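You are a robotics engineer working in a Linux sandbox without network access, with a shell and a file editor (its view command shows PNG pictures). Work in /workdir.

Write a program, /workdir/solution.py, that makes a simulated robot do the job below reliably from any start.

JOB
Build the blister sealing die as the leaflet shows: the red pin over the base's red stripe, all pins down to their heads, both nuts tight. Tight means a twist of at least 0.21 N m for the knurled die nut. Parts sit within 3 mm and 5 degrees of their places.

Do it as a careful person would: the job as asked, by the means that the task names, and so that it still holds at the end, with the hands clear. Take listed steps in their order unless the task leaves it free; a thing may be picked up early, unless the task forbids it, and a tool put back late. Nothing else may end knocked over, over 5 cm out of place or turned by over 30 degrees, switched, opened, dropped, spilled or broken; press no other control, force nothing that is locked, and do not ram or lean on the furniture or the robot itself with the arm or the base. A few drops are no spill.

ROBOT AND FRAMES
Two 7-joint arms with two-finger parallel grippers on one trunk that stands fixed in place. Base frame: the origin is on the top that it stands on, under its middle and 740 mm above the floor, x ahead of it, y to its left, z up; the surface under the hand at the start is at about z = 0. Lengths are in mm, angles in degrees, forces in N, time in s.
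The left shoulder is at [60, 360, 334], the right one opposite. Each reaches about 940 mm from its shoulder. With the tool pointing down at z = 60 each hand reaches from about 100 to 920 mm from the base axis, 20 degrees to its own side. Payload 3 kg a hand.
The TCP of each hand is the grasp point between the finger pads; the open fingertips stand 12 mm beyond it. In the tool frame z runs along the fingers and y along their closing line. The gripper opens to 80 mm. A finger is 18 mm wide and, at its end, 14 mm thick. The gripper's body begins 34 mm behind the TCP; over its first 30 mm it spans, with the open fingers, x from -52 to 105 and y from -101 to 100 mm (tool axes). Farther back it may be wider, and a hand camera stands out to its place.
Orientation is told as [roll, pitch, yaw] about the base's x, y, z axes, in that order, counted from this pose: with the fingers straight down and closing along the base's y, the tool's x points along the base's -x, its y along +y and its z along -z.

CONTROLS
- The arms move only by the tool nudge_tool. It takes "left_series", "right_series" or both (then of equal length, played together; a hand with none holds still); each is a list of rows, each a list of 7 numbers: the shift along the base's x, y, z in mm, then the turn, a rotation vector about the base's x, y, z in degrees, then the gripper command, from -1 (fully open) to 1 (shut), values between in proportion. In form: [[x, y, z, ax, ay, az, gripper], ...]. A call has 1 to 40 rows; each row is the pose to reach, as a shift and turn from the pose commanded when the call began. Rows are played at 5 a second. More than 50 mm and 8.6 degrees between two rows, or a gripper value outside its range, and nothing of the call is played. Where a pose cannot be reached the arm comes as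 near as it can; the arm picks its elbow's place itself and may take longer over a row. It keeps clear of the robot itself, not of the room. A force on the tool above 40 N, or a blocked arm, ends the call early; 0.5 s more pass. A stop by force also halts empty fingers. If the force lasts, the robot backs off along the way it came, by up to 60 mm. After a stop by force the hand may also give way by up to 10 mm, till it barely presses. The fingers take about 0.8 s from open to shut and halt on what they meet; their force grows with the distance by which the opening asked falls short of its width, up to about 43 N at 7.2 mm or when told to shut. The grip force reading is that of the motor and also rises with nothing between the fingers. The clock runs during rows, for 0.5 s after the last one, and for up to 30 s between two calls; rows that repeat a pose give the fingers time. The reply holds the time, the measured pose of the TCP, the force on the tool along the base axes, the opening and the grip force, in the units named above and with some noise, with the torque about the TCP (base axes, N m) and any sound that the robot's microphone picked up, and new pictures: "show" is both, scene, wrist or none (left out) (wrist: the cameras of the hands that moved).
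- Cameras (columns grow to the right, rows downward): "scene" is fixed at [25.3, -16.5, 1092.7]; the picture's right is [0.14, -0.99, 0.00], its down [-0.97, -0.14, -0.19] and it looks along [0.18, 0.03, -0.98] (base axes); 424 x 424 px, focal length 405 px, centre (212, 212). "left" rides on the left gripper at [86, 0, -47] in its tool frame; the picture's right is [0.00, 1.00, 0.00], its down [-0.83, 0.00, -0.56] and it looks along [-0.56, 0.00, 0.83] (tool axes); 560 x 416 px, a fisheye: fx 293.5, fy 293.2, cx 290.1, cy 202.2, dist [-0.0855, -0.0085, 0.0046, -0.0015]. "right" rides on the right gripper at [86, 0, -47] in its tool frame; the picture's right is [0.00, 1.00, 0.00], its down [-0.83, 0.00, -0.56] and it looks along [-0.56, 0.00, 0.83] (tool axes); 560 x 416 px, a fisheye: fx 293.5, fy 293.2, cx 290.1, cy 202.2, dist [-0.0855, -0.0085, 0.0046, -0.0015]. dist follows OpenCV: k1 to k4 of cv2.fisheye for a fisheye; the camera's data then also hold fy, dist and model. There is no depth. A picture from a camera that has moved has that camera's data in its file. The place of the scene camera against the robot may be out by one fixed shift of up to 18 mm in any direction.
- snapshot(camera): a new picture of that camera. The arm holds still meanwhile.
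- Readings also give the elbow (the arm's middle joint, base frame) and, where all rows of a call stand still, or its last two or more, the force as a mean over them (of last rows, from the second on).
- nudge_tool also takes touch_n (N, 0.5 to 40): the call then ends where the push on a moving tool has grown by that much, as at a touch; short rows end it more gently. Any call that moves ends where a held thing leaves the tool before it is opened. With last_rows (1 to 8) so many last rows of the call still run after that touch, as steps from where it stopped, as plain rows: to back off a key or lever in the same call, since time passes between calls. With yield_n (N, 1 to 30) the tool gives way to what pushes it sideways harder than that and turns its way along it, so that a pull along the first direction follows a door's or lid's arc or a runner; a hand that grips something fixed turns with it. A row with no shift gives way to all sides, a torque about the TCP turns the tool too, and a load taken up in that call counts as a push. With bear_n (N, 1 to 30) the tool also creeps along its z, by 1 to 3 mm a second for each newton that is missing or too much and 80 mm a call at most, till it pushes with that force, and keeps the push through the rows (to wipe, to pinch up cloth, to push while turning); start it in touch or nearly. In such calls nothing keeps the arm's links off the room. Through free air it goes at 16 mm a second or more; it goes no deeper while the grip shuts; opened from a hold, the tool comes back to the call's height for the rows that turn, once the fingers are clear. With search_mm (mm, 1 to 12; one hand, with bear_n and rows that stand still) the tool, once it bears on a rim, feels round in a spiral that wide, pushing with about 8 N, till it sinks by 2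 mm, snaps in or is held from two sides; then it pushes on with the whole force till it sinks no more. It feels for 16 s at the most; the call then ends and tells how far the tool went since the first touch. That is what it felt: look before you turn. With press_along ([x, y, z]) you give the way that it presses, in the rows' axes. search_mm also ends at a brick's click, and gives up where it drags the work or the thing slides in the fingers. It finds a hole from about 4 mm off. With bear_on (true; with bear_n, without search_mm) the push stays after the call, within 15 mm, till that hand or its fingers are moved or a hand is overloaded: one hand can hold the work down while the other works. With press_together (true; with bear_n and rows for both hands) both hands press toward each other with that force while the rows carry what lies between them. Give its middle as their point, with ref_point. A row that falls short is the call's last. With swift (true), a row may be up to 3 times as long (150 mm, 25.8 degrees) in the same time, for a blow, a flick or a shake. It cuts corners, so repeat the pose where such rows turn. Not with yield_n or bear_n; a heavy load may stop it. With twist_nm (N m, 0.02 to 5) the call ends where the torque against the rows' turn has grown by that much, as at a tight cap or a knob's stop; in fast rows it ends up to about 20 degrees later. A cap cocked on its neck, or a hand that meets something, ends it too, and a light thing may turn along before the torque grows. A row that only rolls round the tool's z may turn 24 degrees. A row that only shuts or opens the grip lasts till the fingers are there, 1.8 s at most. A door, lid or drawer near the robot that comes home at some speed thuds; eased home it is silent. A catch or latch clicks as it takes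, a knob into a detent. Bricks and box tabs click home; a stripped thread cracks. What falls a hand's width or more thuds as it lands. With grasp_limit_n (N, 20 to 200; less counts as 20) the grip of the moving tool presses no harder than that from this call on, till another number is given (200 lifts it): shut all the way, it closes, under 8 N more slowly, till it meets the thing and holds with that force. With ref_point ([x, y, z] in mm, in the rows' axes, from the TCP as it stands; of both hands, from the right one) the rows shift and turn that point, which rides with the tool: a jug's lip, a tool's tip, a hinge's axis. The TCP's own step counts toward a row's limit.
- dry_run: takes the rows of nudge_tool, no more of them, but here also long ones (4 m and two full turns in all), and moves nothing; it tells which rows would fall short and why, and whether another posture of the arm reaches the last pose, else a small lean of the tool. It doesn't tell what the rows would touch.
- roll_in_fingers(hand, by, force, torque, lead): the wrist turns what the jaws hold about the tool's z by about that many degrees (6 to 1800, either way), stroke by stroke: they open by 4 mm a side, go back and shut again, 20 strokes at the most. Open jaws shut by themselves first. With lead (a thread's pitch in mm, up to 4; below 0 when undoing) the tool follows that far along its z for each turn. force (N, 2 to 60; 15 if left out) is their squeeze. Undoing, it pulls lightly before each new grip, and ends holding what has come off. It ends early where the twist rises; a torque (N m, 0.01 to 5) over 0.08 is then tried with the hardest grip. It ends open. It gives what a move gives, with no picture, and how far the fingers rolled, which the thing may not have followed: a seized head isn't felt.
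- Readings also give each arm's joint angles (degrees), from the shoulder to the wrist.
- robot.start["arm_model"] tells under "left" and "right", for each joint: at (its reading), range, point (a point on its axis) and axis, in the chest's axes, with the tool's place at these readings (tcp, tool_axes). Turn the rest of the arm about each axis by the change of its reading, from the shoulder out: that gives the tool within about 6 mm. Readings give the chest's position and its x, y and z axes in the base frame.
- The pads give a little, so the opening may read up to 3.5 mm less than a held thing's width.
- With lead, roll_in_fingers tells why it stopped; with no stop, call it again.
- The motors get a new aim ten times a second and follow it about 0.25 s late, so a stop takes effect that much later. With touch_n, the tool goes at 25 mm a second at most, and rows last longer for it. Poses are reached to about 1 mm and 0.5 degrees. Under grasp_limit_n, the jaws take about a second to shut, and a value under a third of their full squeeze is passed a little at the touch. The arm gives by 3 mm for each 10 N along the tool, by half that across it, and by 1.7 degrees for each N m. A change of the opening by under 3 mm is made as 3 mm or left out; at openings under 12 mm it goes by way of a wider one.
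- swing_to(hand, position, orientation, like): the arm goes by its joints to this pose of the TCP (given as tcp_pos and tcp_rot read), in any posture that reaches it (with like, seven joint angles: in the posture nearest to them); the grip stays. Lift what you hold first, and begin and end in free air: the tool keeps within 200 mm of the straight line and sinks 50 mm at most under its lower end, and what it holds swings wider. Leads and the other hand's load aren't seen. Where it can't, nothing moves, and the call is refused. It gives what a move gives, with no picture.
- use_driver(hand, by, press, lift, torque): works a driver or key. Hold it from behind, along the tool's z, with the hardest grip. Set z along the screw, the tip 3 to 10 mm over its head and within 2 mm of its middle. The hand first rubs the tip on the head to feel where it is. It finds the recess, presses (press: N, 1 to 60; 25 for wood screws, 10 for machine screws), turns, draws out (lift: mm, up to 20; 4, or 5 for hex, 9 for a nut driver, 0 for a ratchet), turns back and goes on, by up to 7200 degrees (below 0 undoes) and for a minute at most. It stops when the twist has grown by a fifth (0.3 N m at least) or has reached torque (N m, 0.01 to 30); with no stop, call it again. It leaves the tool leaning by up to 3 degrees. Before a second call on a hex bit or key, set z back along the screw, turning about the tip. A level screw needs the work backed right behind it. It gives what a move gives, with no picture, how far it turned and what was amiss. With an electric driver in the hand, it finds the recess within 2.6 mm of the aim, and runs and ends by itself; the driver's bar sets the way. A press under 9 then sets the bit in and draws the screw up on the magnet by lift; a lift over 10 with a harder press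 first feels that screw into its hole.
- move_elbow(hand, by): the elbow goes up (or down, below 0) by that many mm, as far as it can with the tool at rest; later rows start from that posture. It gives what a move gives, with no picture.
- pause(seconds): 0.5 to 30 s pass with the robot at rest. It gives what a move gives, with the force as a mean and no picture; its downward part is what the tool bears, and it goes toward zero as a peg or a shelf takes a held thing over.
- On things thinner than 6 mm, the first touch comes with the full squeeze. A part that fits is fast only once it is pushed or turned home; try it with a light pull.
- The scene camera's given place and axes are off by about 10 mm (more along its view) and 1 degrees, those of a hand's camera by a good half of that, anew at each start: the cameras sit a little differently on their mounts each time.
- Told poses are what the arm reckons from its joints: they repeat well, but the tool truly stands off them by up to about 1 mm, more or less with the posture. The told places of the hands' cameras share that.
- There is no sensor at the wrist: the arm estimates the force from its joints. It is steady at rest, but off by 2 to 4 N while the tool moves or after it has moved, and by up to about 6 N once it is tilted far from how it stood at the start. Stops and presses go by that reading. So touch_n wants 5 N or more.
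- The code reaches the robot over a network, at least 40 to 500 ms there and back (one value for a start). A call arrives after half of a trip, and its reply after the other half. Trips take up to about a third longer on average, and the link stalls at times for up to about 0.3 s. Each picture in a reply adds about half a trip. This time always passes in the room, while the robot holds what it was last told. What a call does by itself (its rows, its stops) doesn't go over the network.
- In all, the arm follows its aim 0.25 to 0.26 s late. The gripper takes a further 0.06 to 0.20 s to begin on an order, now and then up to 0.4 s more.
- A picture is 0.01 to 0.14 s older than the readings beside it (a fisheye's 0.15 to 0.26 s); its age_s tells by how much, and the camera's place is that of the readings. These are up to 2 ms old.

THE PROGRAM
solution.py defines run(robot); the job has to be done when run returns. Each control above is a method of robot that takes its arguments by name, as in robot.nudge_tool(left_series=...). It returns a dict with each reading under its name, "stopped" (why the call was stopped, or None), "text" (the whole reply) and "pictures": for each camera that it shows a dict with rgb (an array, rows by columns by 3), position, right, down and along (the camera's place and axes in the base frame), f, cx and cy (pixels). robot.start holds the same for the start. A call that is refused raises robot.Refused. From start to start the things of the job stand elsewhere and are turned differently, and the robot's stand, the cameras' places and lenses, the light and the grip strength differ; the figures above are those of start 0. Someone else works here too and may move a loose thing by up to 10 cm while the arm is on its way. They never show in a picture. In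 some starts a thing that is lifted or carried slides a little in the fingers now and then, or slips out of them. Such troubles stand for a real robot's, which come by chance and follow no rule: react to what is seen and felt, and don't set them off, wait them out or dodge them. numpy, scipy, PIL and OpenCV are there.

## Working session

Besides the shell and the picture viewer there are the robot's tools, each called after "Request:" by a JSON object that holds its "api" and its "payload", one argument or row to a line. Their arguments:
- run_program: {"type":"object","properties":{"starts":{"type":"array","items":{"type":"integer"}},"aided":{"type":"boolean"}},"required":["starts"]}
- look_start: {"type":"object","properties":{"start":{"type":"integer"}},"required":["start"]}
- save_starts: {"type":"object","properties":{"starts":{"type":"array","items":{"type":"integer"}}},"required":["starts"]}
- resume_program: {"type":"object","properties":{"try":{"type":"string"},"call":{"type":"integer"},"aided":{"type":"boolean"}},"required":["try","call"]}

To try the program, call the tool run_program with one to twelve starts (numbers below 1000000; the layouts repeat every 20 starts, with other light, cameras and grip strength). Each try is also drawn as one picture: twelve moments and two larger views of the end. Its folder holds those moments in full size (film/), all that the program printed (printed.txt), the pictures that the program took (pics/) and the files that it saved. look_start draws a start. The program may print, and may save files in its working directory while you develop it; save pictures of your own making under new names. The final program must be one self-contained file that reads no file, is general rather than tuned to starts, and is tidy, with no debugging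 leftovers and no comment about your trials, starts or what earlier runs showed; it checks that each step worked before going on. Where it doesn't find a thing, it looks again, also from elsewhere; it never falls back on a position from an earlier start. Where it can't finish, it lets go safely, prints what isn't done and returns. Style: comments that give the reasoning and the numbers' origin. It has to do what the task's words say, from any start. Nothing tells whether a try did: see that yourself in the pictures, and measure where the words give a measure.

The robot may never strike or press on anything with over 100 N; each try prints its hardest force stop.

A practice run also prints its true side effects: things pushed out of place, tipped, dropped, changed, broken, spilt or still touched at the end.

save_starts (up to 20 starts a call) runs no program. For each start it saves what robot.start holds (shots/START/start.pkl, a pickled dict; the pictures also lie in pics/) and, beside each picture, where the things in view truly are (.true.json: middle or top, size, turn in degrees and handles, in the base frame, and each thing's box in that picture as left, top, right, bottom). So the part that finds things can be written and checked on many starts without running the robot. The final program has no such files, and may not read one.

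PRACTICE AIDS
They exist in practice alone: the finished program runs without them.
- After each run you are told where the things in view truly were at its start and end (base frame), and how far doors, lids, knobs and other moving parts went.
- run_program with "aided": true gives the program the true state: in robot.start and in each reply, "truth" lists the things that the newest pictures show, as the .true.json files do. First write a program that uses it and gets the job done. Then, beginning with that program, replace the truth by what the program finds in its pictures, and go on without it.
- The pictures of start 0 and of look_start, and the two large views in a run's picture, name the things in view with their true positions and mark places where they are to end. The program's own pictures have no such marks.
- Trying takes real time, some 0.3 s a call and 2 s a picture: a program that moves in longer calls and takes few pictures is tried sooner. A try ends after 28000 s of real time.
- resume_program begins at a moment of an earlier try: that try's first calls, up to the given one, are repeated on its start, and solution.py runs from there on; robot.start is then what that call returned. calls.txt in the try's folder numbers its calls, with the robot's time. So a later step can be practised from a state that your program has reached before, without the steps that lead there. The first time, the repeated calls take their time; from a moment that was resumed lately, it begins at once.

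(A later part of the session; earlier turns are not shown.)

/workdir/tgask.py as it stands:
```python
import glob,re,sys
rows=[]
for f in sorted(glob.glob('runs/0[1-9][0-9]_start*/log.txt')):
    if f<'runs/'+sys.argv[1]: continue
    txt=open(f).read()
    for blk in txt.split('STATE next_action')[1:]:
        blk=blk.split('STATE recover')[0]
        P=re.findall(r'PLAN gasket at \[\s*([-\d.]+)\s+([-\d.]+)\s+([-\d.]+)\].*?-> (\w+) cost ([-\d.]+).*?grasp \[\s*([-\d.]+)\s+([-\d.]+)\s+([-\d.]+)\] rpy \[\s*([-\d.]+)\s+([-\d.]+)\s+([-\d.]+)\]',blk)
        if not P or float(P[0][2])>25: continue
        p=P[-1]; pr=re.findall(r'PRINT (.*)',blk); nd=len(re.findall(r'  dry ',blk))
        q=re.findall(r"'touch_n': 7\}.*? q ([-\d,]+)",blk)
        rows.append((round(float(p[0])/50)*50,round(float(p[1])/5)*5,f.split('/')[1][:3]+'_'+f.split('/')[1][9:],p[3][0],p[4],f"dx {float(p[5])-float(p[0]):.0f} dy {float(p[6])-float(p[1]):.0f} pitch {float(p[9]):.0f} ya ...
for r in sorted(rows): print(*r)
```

Request:
{"api": "run_program", "payload": {
  "starts": [21,41,22,25,30,32,27,31],
  "aided": true
}}

```text
start 21: the program ran to its end; ended at 269 s after 174 calls; force stops 0; side effects: none; picture: runs/028_start21/film.png
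truly, at the start (base frame, mm): brown cavity plate middle [230.0, 255.0, 21.0], turned -90.0 degrees; orange sealing gasket middle [230.0, -415.0, 19.0], turned -90.0 degrees; brass guide pin middle [312.0, 81.0, 18.0], turned 118.0 degrees; brass guide pin middle [202.0, 96.0, 18.0], turned -62.0 degrees; brass guide pin middle [419.0, 45.0, 18.0], turned -99.0 degrees; red stop pin middle [424.0, 233.0, 18.0], turned 54.0 degrees; die spacer middle [371.0, -213.0, 18.0], turned -91.0 degrees; die spacer middle [370.0, -263.0, 18.0], turned -91.0 degrees; knurled die nut middle [370.0, -313.0, 12.0], turned -91.0 degrees; knurled die nut middle [369.0, -368.0, 12.0], turned -91.0 degrees; leaflet middle [550.0, -52.0, 133.0], turned -90.0 degrees; die parts tray middle [370.0, -293.0, 6.0], turned -91.0 degrees
truly, at the end (base frame, mm): brown cavity plate middle [230.0, 255.0, 21.0], turned -90.0 degrees; orange sealing gasket middle [230.0, -413.0, 19.0], turned -90.0 degrees; brass guide pin middle [312.0, 81.0, 18.0], turned 118.0 degrees; brass guide pin middle [202.0, 96.0, 18.0], turned -62.0 degrees; brass guide pin middle [419.0, 45.0, 18.0], turned -99.0 degrees; red stop pin middle [424.0, 233.0, 18.0], turned 54.0 degrees; die spacer middle [371.0, -213.0, 18.0], turned -91.0 degrees; die spacer middle [370.0, -263.0, 18.0], turned -91.0 degrees; knurled die nut middle [370.0, -313.0, 12.0], turned -91.0 degrees; knurled die nut middle [369.0, -368.0, 12.0], turned -91.0 degrees

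start 41: the program ran to its end; ended at 281 s after 174 calls; force stops 0; side effects: none; picture: runs/028_start41/film.png
truly, at the start (base frame, mm): brown cavity plate middle [230.0, 255.0, 21.0], turned -90.0 degrees; orange sealing gasket middle [230.0, -415.0, 19.0], turned -90.0 degrees; brass guide pin middle [312.0, 81.0, 18.0], turned 118.0 degrees; brass guide pin middle [202.0, 96.0, 18.0], turned -62.0 degrees; brass guide pin middle [419.0, 45.0, 18.0], turned -99.0 degrees; red stop pin middle [424.0, 233.0, 18.0], turned 54.0 degrees; die spacer middle [371.0, -213.0, 18.0], turned -91.0 degrees; die spacer middle [370.0, -263.0, 18.0], turned -91.0 degrees; knurled die nut middle [370.0, -313.0, 12.0], turned -91.0 degrees; knurled die nut middle [369.0, -368.0, 12.0], turned -91.0 degrees; leaflet middle [550.0, -52.0, 133.0], turned -90.0 degrees; die parts tray middle [370.0, -293.0, 6.0], turned -91.0 degrees
truly, at the end (base frame, mm): brown cavity plate middle [230.0, 255.0, 21.0], turned -90.0 degrees; orange sealing gasket middle [230.0, -417.0, 19.0], turned -90.0 degrees; brass guide pin middle [312.0, 81.0, 18.0], turned 118.0 degrees; brass guide pin middle [202.0, 96.0, 18.0], turned -62.0 degrees; brass guide pin middle [419.0, 45.0, 18.0], turned -99.0 degrees; red stop pin middle [424.0, 233.0, 18.0], turned 54.0 degrees; die spacer middle [371.0, -213.0, 18.0], turned -91.0 degrees; die spacer middle [370.0, -263.0, 18.0], turned -91.0 degrees; knurled die nut middle [370.0, -313.0, 12.0], turned -91.0 degrees; knurled die nut middle [369.0, -368.0, 12.0], turned -91.0 degrees

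start 22: the program ran to its end; ended at 302 s after 186 calls; force stops 0; side effects: none; picture: runs/028_start22/film.png
truly, at the start (base frame, mm): brown cavity plate middle [230.0, 305.0, 21.0], turned -90.0 degrees; orange sealing gasket middle [230.0, -365.0, 19.0], turned -90.0 degrees; brass guide pin middle [402.0, 192.0, 18.0], turned -163.0 degrees; brass guide pin middle [413.0, 264.0, 6.0], turned -85.0 degrees; brass guide pin middle [351.0, -56.0, 18.0], turned 68.0 degrees; die spacer middle [368.0, -159.0, 18.0], turned -93.0 degrees; die spacer middle [365.0, -209.0, 18.0], turned -93.0 degrees; knurled die nut middle [363.0, -259.0, 12.0], turned -93.0 degrees; knurled die nut middle [360.0, -314.0, 12.0], turned -93.0 degrees; leaflet middle [534.0, -47.0, 133.0], turned -92.0 degrees; die parts tray middle [364.0, -239.0, 6.0], turned -93.0 degrees
truly, at the end (base frame, mm): brown cavity plate middle [230.0, 305.0, 21.0], turned -90.0 degrees; orange sealing gasket middle [229.0, -365.0, 19.0], turned -90.0 degrees; brass guide pin middle [402.0, 192.0, 18.0], turned -163.0 degrees; brass guide pin middle [413.0, 264.0, 6.0], turned -85.0 degrees; brass guide pin middle [351.0, -56.0, 18.0], turned 68.0 degrees; die spacer middle [368.0, -159.0, 18.0], turned -93.0 degrees; die spacer middle [365.0, -209.0, 18.0], turned -93.0 degrees; knurled die nut middle [363.0, -259.0, 12.0], turned -93.0 degrees; knurled die nut middle [360.0, -314.0, 12.0], turned -93.0 degrees
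[181] the gasket slipped out of the fingers

start 25: the program ran to its end; ended at 249 s after 173 calls; force stops 0; side effects: none; picture: runs/028_start25/film.png
truly, at the start (base frame, mm): brown cavity plate middle [230.0, 305.0, 21.0], turned -90.0 degrees; orange sealing gasket middle [230.0, -365.0, 19.0], turned -90.0 degrees; brass guide pin middle [353.0, 19.0, 18.0], turned -147.0 degrees; brass guide pin middle [395.0, -5.0, 18.0], turned -48.0 degrees; die spacer middle [374.0, -102.0, 18.0], turned -99.0 degrees; die spacer middle [366.0, -151.0, 18.0], turned -99.0 degrees; knurled die nut middle [358.0, -200.0, 12.0], turned -99.0 degrees; knurled die nut middle [349.0, -255.0, 12.0], turned -99.0 degrees; leaflet middle [565.0, -140.0, 133.0], turned -90.0 degrees; die parts tray middle [361.0, -181.0, 6.0], turned -99.0 degrees
truly, at the end (base frame, mm): brown cavity plate middle [230.0, 305.0, 21.0], turned -90.0 degrees; orange sealing gasket middle [231.0, -366.0, 19.0], turned -89.0 degrees; brass guide pin middle [353.0, 19.0, 18.0], turned -147.0 degrees; brass guide pin middle [395.0, -5.0, 18.0], turned -48.0 degrees; red stop pin middle [174.0, 82.0, 18.0], turned 22.0 degrees; die spacer middle [374.0, -102.0, 18.0], turned -99.0 degrees; die spacer middle [366.0, -151.0, 18.0], turned -99.0 degrees; knurled die nut middle [358.0, -200.0, 12.0], turned -99.0 degrees; knurled die nut middle [349.0, -255.0, 12.0], turned -99.0 degrees

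start 30: the program ran to its end; ended at 387 s after 271 calls; force stops 0; side effects: none; picture: runs/028_start30/film.png
truly, at the start (base frame, mm): brown cavity plate middle [230.0, 205.0, 21.0], turned -90.0 degrees; orange sealing gasket middle [230.0, -465.0, 19.0], turned -90.0 degrees; brass guide pin middle [423.0, -36.0, 18.0], turned -83.0 degrees; brass guide pin middle [356.0, -141.0, 18.0], turned 26.0 degrees; brass guide pin middle [174.0, -4.0, 18.0], turned -129.0 degrees; red stop pin middle [122.0, -70.0, 18.0], turned 117.0 degrees; die spacer middle [380.0, -315.0, 18.0], turned -100.0 degrees; die spacer middle [371.0, -364.0, 18.0], turned -100.0 degrees; knurled die nut middle [362.0, -413.0, 12.0], turned -100.0 degrees; knurled die nut middle [352.0, -468.0, 12.0], turned -100.0 degrees; die parts tray middle [365.0, -394.0, 6.0], turned -100.0 degrees; leaflet middle [544.0, -133.0, 133.0], turned -90.0 degrees
truly, at the end (base frame, mm): brown cavity plate middle [230.0, 205.0, 21.0], turned -90.0 degrees; orange sealing gasket middle [229.0, -464.0, 19.0], turned -90.0 degrees; brass guide pin middle [423.0, -36.0, 18.0], turned -83.0 degrees; brass guide pin middle [356.0, -141.0, 18.0], turned 26.0 degrees; brass guide pin middle [174.0, -4.0, 18.0], turned -129.0 degrees; red stop pin middle [122.0, -70.0, 18.0], turned 117.0 degrees; die spacer middle [380.0, -315.0, 18.0], turned -100.0 degrees; die spacer middle [371.0, -364.0, 18.0], turned -100.0 degrees; knurled die nut middle [362.0, -413.0, 12.0], turned -100.0 degrees; knurled die nut middle [352.0, -468.0, 12.0], turned -100.0 degrees; die parts tray middle [365.0, -394.0, 6.0], turned -100.0 degrees

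start 32: the program ran to its end; ended at 359 s after 215 calls; force stops 0; side effects: none; picture: runs/028_start32/film.png
truly, at the start (base frame, mm): brown cavity plate middle [230.0, 205.0, 21.0], turned -90.0 degrees; orange sealing gasket middle [230.0, -465.0, 19.0], turned -90.0 degrees; brass guide pin middle [313.0, -58.0, 16.0], turned 13.0 degrees; brass guide pin middle [502.0, 119.0, 18.0], turned -78.0 degrees; brass guide pin middle [406.0, -24.0, 18.0], turned -177.0 degrees; red stop pin middle [464.0, 144.0, 18.0], turned -153.0 degrees; die spacer middle [383.0, -220.0, 18.0], turned -93.0 degrees; die spacer middle [380.0, -270.0, 18.0], turned -93.0 degrees; knurled die nut middle [378.0, -319.0, 12.0], turned -93.0 degrees; knurled die nut middle [375.0, -374.0, 12.0], turned -93.0 degrees; leaflet middle [565.0, -182.0, 133.0], turned -91.0 degrees; die parts tray middle [379.0, -300.0, 6.0], turned -93.0 degrees
truly, at the end (base frame, mm): brown cavity plate middle [230.0, 205.0, 21.0], turned -90.0 degrees; orange sealing gasket middle [229.0, -466.0, 19.0], turned -90.0 degrees; brass guide pin middle [313.0, -58.0, 16.0], turned 13.0 degrees; brass guide pin middle [502.0, 119.0, 18.0], turned -78.0 degrees; brass guide pin middle [406.0, -24.0, 18.0], turned -177.0 degrees; red stop pin middle [464.0, 144.0, 18.0], turned -153.0 degrees; die spacer middle [383.0, -220.0, 18.0], turned -93.0 degrees; die spacer middle [380.0, -270.0, 18.0], turned -93.0 degrees; knurled die nut middle [378.0, -319.0, 12.0], turned -93.0 degrees; knurled die nut middle [375.0, -374.0, 12.0], turned -93.0 degrees

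start 27: the program ran to its end; ended at 263 s after 173 calls; force stops 0; side effects: none; picture: runs/028_start27/film.png
truly, at the start (base frame, mm): brown cavity plate middle [280.0, 255.0, 21.0], turned -90.0 degrees; orange sealing gasket middle [280.0, -415.0, 19.0], turned -90.0 degrees; brass guide pin middle [361.0, 64.0, 18.0], turned -33.0 degrees; brass guide pin middle [470.0, 275.0, 18.0], turned 118.0 degrees; brass guide pin middle [430.0, 352.0, 18.0], turned 32.0 degrees; red stop pin middle [449.0, -44.0, 18.0], turned 48.0 degrees; die spacer middle [436.0, -161.0, 18.0], turned -100.0 degrees; die spacer middle [428.0, -210.0, 18.0], turned -100.0 degrees; knurled die nut middle [420.0, -260.0, 12.0], turned -100.0 degrees; knurled die nut middle [410.0, -314.0, 12.0], turned -100.0 degrees; leaflet middle [602.0, -78.0, 133.0], turned -90.0 degrees; die parts tray middle [423.0, -240.0, 6.0], turned -100.0 degrees
truly, at the end (base frame, mm): brown cavity plate middle [280.0, 255.0, 21.0], turned -90.0 degrees; orange sealing gasket middle [280.0, -415.0, 19.0], turned -90.0 degrees; brass guide pin middle [361.0, 64.0, 18.0], turned -33.0 degrees; brass guide pin middle [470.0, 275.0, 18.0], turned 118.0 degrees; brass guide pin middle [430.0, 352.0, 18.0], turned 32.0 degrees; red stop pin middle [449.0, -44.0, 18.0], turned 48.0 degrees; die spacer middle [436.0, -161.0, 18.0], turned -100.0 degrees; die spacer middle [428.0, -210.0, 18.0], turned -100.0 degrees; knurled die nut middle [420.0, -260.0, 12.0], turned -100.0 degrees; knurled die nut middle [410.0, -314.0, 12.0], turned -100.0 degrees

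start 31: the program ran to its end; ended at 239 s after 166 calls; force stops 0; side effects: none; picture: runs/028_start31/film.png
truly, at the start (base frame, mm): brown cavity plate middle [280.0, 205.0, 21.0], turned -90.0 degrees; orange sealing gasket middle [280.0, -465.0, 19.0], turned -90.0 degrees; brass guide pin middle [582.0, 127.0, 18.0], turned 82.0 degrees; brass guide pin middle [237.0, 44.0, 18.0], turned -5.0 degrees; red stop pin middle [408.0, -177.0, 18.0], turned 126.0 degrees; die spacer middle [394.0, -320.0, 18.0], turned -86.0 degrees; die spacer middle [397.0, -370.0, 18.0], turned -86.0 degrees; knurled die nut middle [400.0, -420.0, 12.0], turned -86.0 degrees; knurled die nut middle [404.0, -475.0, 12.0], turned -86.0 degrees; die parts tray middle [399.0, -400.0, 6.0], turned -86.0 degrees; leaflet middle [598.0, -133.0, 133.0], turned -88.0 degrees
truly, at the end (base frame, mm): brown cavity plate middle [280.0, 205.0, 21.0], turned -90.0 degrees; orange sealing gasket middle [280.0, -465.0, 19.0], turned -90.0 degrees; brass guide pin middle [582.0, 127.0, 18.0], turned 82.0 degrees; brass guide pin middle [112.0, -57.0, 18.0], turned -46.0 degrees; brass guide pin middle [237.0, 44.0, 18.0], turned -5.0 degrees; red stop pin middle [408.0, -177.0, 18.0], turned 126.0 degrees; die spacer middle [394.0, -320.0, 18.0], turned -86.0 degrees; die spacer middle [397.0, -370.0, 18.0], turned -86.0 degrees; knurled die nut middle [400.0, -420.0, 12.0], turned -86.0 degrees; knurled die nut middle [404.0, -475.0, 12.0], turned -86.0 degrees; die parts tray middle [399.0, -400.0, 6.0], turned -86.0 degrees
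```

```bash
cd /workdir; python tgask.py 028; awk 'match($0,/^\[[0-9]+/){n=substr($0,2,RLENGTH-1)+0} (n>=76&&n<=130)' runs/028_start30/log.txt | grep "dry\|PLAN" | cut -c1-250 | head -60
```

```text
250 -465 028_30 l 3.6 dx 38 dy 30 pitch -30 yaw -90 dry3 58,68,22,71,-25,16,-6 
250 -465 028_30 l 3.7 dx 37 dy 30 pitch -30 yaw -90 dry3 58,68,22,71,-23,16,-8 
250 -465 028_30 l 4.3 dx 38 dy 30 pitch -30 yaw -90 dry3 59,68,21,70,-23,16,-7 
250 -465 028_32 l 3.7 dx 37 dy 30 pitch -30 yaw -89 dry3 58,69,23,70,-25,17,-6 
250 -465 028_32 l 3.7 dx 37 dy 30 pitch -30 yaw -90 dry3 58,69,23,70,-26,17,-5 
250 -465 028_32 l 3.7 dx 38 dy 30 pitch -30 yaw -90 dry3 59,69,22,70,-22,16,-8 
250 -415 028_21 l 0.6 dx 37 dy 0 pitch -10 yaw -90 dry0 50,78,46,56,-53,53,2 
250 -415 028_41 l -0.0 dx 38 dy -0 pitch -10 yaw -90 dry0 48,79,50,57,-57,54,4 
250 -415 028_41 l 1.1 dx 37 dy 0 pitch -30 yaw -90 dry1 57,65,21,78,-22,13,-7 
250 -415 028_41 l 1.1 dx 38 dy 0 pitch -30 yaw -90 dry1 57,65,21,78,-23,13,-7 
250 -365 028_22 l -0.4 dx 37 dy 0 pitch -5 yaw -90 dry0 47,68,40,72,-46,50,5 gasket slipped out of the 
250 -365 028_25 l 0.2 dx 38 dy 0 pitch -5 yaw -90 dry0 48,67,38,72,-44,50,3 
250 -365 028_25 l 0.5 dx 38 dy 0 pitch -5 yaw -90 dry0 47,67,38,72,-44,50,4 
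250 -365 028_25 l 0.5 dx 38 dy 0 pitch -5 yaw -90 dry0 48,67,37,72,-43,50,3 
300 -465 028_31 r 0.6 dx 38 dy 0 pitch -15 yaw 90 dry0 96,-19,-135,170,-15,7,-115 
300 -465 028_31 r 0.6 dx 38 dy 0 pitch -15 yaw 90 dry0 96,-19,-135,170,-15,7,-115 
300 -465 028_31 r 0.6 dx 38 dy 0 pitch -15 yaw 90 dry0 98,-18,-135,170,-10,7,-118 
300 -415 028_27 l 0.1 dx 37 dy -0 pitch -15 yaw -90 dry0 56,73,26,56,-27,42,-10 
```

```bash
cd /workdir && grep "dry\|PLAN" runs/028_start32/log.txt | cut -c1-250 | head -8;  grep "dry\|PLAN" runs/028_start41/log.txt | cut -c1-250 | head -6; grep -v "nudge\|swing" runs/028_start30/log.txt | head -30 | cut -c1-200
```

```text
[108 190s]   dry left hand would fall short: row 13 (row 13: the arm would meet the robot's body; short by 4.0 mm and 0.0 degrees; another posture of the arm reaches the last pose)
[109 190s]   dry left hand would fall short: row 9, 11, 12, 13 (row 9: the arm would meet the other arm; short by 10.0 mm and 1.0 degrees; another posture of the arm reaches the last pose
[110 190s]   dry left hand would fall short: row 13, 14 (row 13: the arm would meet the robot's body; short by 25.0 mm and 0.0 degrees; another posture of the arm reaches the last pose)
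[111 190s] within_reach PLAN gasket at [ 229.9 -464.9   21.2] tilt 0.5 yaw -89.8 -> left cost 4.3+0.6 grasp [ 267.2 -434.8   29.9] rpy [  0.6 -30.  -90.1] place [285.6 -98.6  63.8] rpy [ -0.  -30.2 -89.7] short 0.0  cpu 0.1
[121 209s] within_reach PLAN gasket at [ 229.3 -464.8   21.4] tilt 0.4 yaw -89.9 -> left cost 3.7+0.6 grasp [ 266.8 -434.7   29.2] rpy [ -0.4 -30.  -89.7] place [285.6 -98.6  63.5] rpy [  0.  -30.  -89.7] short 0.0  cpu 0.1
[144 245s]   dry left hand would fall short: row 13 (row 13: the arm would meet the robot's body; short by 4.0 mm and 0.0 degrees; another posture of the arm reaches the last pose)
[145 245s]   dry left hand would fall short: row 9, 11, 12, 13, 14, 15 (row 9: the arm would meet the other arm; short by 10.0 mm and 1.0 degrees; another posture of the arm reaches the l
[146 245s]   dry left hand would fall short: row 13, 14 (row 13: the arm would meet the robot's body; short by 25.0 mm and 0.0 degrees; another posture of the arm reaches the last pose)
[76 109s] within_reach PLAN gasket at [ 229.8 -415.1   22.1] tilt 0.7 yaw -89.9 -> left cost 0.6+0.1 grasp [ 267.2 -415.    28.4] rpy [  0.6 -10.  -90. ] place [287.2 -78.8  62.4] rpy [ -0.  -10.3 -90.2] short 0.0  cpu 0.1
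[84 140s] within_reach PLAN gasket at [ 230.1 -414.    22.8] tilt 0.2 yaw -90.2 -> left cost -0.0+0.1 grasp [ 267.6 -414.1   28.9] rpy [  0.  -10.  -90.2] place [287.2 -78.8  62.4] rpy [ -0.   -9.8 -90.2] short 0.0  cpu 0.1
[107 178s]   dry left hand would fall short: row 11 (row 11: the arm would meet the other arm; short by 95.0 mm and 0.0 degrees; another posture of the arm reaches the last pose)
[108 178s] within_reach PLAN gasket at [ 230.  -415.5   21.5] tilt 0.7 yaw -89.9 -> left cost 1.7+0.6 grasp [ 267.4 -415.4   30.5] rpy [  0.7 -30.  -90.3] place [287.2 -78.8  65. ] rpy [ -0.  -30.3 -90.2] short 0.0  cpu 0.1
[118 195s] within_reach PLAN gasket at [ 230.7 -415.    22.7] tilt 0.2 yaw -89.9 -> left cost 1.1+0.6 grasp [ 268.2 -415.    30.5] rpy [ -0.  -30.  -89.9] place [287.2 -78.9  64.1] rpy [ -0.  -29.8 -90.2] short 0.0  cpu 0.1
[141 229s]   dry left hand would fall short: row 11 (row 11: the arm would meet the other arm; short by 95.0 mm and 0.0 degrees; another posture of the arm reaches the last pose)
[135 186s] calibrate mount [-2.2  4.6 -3.9  0.4 -0.   0.7] base [ 249.3 -128.    12.8] tilt 0.0 yaw -90.0 q 0.97 from [ 251.3 -130.8   12. ] cpu 0.1
[160 223s] calibrate mount [ 0.7 -1.8 -6.2 -0.5  0.5  0.1] base [ 249.4 -128.4   11.6] tilt 0.0 yaw -90.1 q 0.98 from [ 251.3 -130.8   12. ] cpu 0.1
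[160 223s] find_plate cavity plate [229.4 206.6  26.3] tilt 0.7 yaw -89.9 truth [230. 205.  26.] tilt 0 yaw -90.0 ERR [-0.6  1.6  0.3] cpu 0.9
[160 223s] find_plate gasket [ 228.8 -463.8   19.6] tilt 0.3 yaw -90.2 truth [ 230.  -465.    21.5] tilt 0 yaw -90.0 ERR [-1.2  1.2 -1.9] cpu 1.1
[160 223s] find_turned spacer 0.74@[ 370 -363   17]/0 0.69@[ 379 -314   17]/0 0.33@[ 327 -482   15]/90 cpu 1.1
[160 223s] find_turned brass pin 0.72@[ 356 -140   18]/0 0.68@[174  -3  18]/0 0.66@[423 -36  17]/0 cpu 0.7
[160 223s] find_turned red pin 0.77@[122 -68  19]/0 0.25@[ 281 -201   11]/76 cpu 1.0
[160 223s] find_turned nut 0.84@[ 361 -413   11]/0 0.83@[ 351 -466   11]/0 cpu 0.3
[160 223s] take_stock 
      tray [ 364.7 -392.1   12. ] tilt 0.0 yaw -100.8
      rack [359.6 118.5  30. ] tilt 0.0 yaw -90.0
      base [ 249.4 -128.2   12.2] tilt 0.0 yaw -90.0
      leaflet [ 448.1 -130.7    0. ] tilt 0.0 yaw -90.5
      brass pin [173.6  -2.8  -0.2] tilt 0.0 yaw 0.0
      brass pin [ 355.9 -140.3    0.1] tilt 0.0 yaw 0.0
      red pin [121.7 -68.3   0.6] tilt 0.0 yaw 0.0
      spacer [ 379.3 -314.     3.4] tilt 0.0 yaw 0.0
      spacer [ 370.3 -363.     3.1] tilt 0.0 yaw 0.0
      brass pin [423.2 -35.6  -0.6] tilt 0.0 yaw 0.0
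      nut [ 361.2 -412.5    3. ] tilt 0.0 yaw 0.0
      cavity plate [229.4 206.6  26.3] tilt 0.7 yaw -89.9
      gasket [ 228.8 -463.8   19.6] tilt 0.3 yaw -90.2
      nut [ 351.1 -466.5    2.9] tilt 0.0 yaw 0.0
      cpu 7.2
[160 223s] STATE next_action
[164 240s]   dry left hand would fall short: row 13 (row 13: the arm would meet the robot's body; short by 7.0 mm and 0.0 degrees; another posture of the arm reaches the last pose)
[165 240s]   dry left hand would fall short: row 9, 11, 12, 13 (row 9: the arm would meet the other arm; short by 10.0 mm and 1.0 degrees; another posture of the arm reaches the last pose
[166 240s]   dry left hand would fall short: row 13, 14 (row 13: the arm would meet the robot's body; short by 26.0 mm and 0.0 degrees; another posture of the arm reaches the last pose)
[167 240s] within_reach PLAN gasket at [ 228.8 -463.8   19.6] tilt 0.3 yaw -90.2 -> left cost 4.3+0.6 grasp [ 266.4 -433.9   28.4] rpy [  0.1 -30.  -90.2] place [286.8 -97.9  64.3] rpy [ -0.  -30.3 -9
[176 257s] fit_plate gasket 0.90 [ 230.  -464.7   21.6] tilt 0.1 yaw -90.0 truth [ 230.  -465.    21.5] tilt 0 yaw -90.0 ERR [0.  0.3 0.1] cpu 0.1
```

```bash
cd /workdir && cat devconf.py && wc -l src/*.py && cat mk.sh && ls | head -80
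```

```text
DROP_P={}; MAX_DROPS=4; TIGHTEN=True; SEED=2; FRUITLESS=0; RESUME=None
def PROBE(robot):
    D.job=job=Job(robot); job.set_up()
    for k in range(3):
        log('STATE next_action')
        try:
            thing=next(t for t in job.loose if t.kind is GASKET)
            grasp,seat=job.approach(thing,True); job.pick(thing,grasp)
            job.place(grasp.hand,job.rests(thing,None,None)); job.forget_shunned(); job.park()
            thing.pose=thing.pose.shifted([random.gauss(0,0.7),random.gauss(0,0.7),0.5])
        except Trouble as t:
            print(t); log('STATE recover')
            if 'slipped' in str(t): break
            job.unload(); job.park()
    job.leave=None; job.park()
   22 src/00_head.py
   90 src/10_geom.py
  172 src/20_view.py
  210 src/30_shapes.py
   20 src/40_calib.py
   65 src/42_room.py
  292 src/44_find.py
  266 src/50_hand.py
  235 src/60_plan.py
  596 src/70_job.py
 1968 total
#!/bin/sh
cd /workdir; cat src/*.py devconf.py devtools.py > solution.py; python -m pyflakes solution.py 2>/dev/null | head; python -c "import ast;ast.parse(open('/workdir/solution.py').read())"; cat devconf.py
camlib.py
dev.py
devconf.py
devtools.py
ed.py
exp.py
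exp_probe.py
exp_probe2.py
exp_torque.py
kin0.py
lg.sh
lib0.py
log.txt
mech.py
mk.sh
mont.py
pics
runs
rv.py
shots
solution.py
src
src_015
src_026
src_before_tidy
start0
sv.py
t1.py
t10.py
t2.py
t3.py
t4.py
t5.py
t6.py
t7.py
t8.py
t9.py
tcase.py
tfalse.py
tgask.py
th.py
tl.py
tmap.py
tmc.py
tplan.py
ts.py
ts.sh
tse.py
tslab.py
tst.py
tstock.py
tsum.sh
v
views.pkl
```

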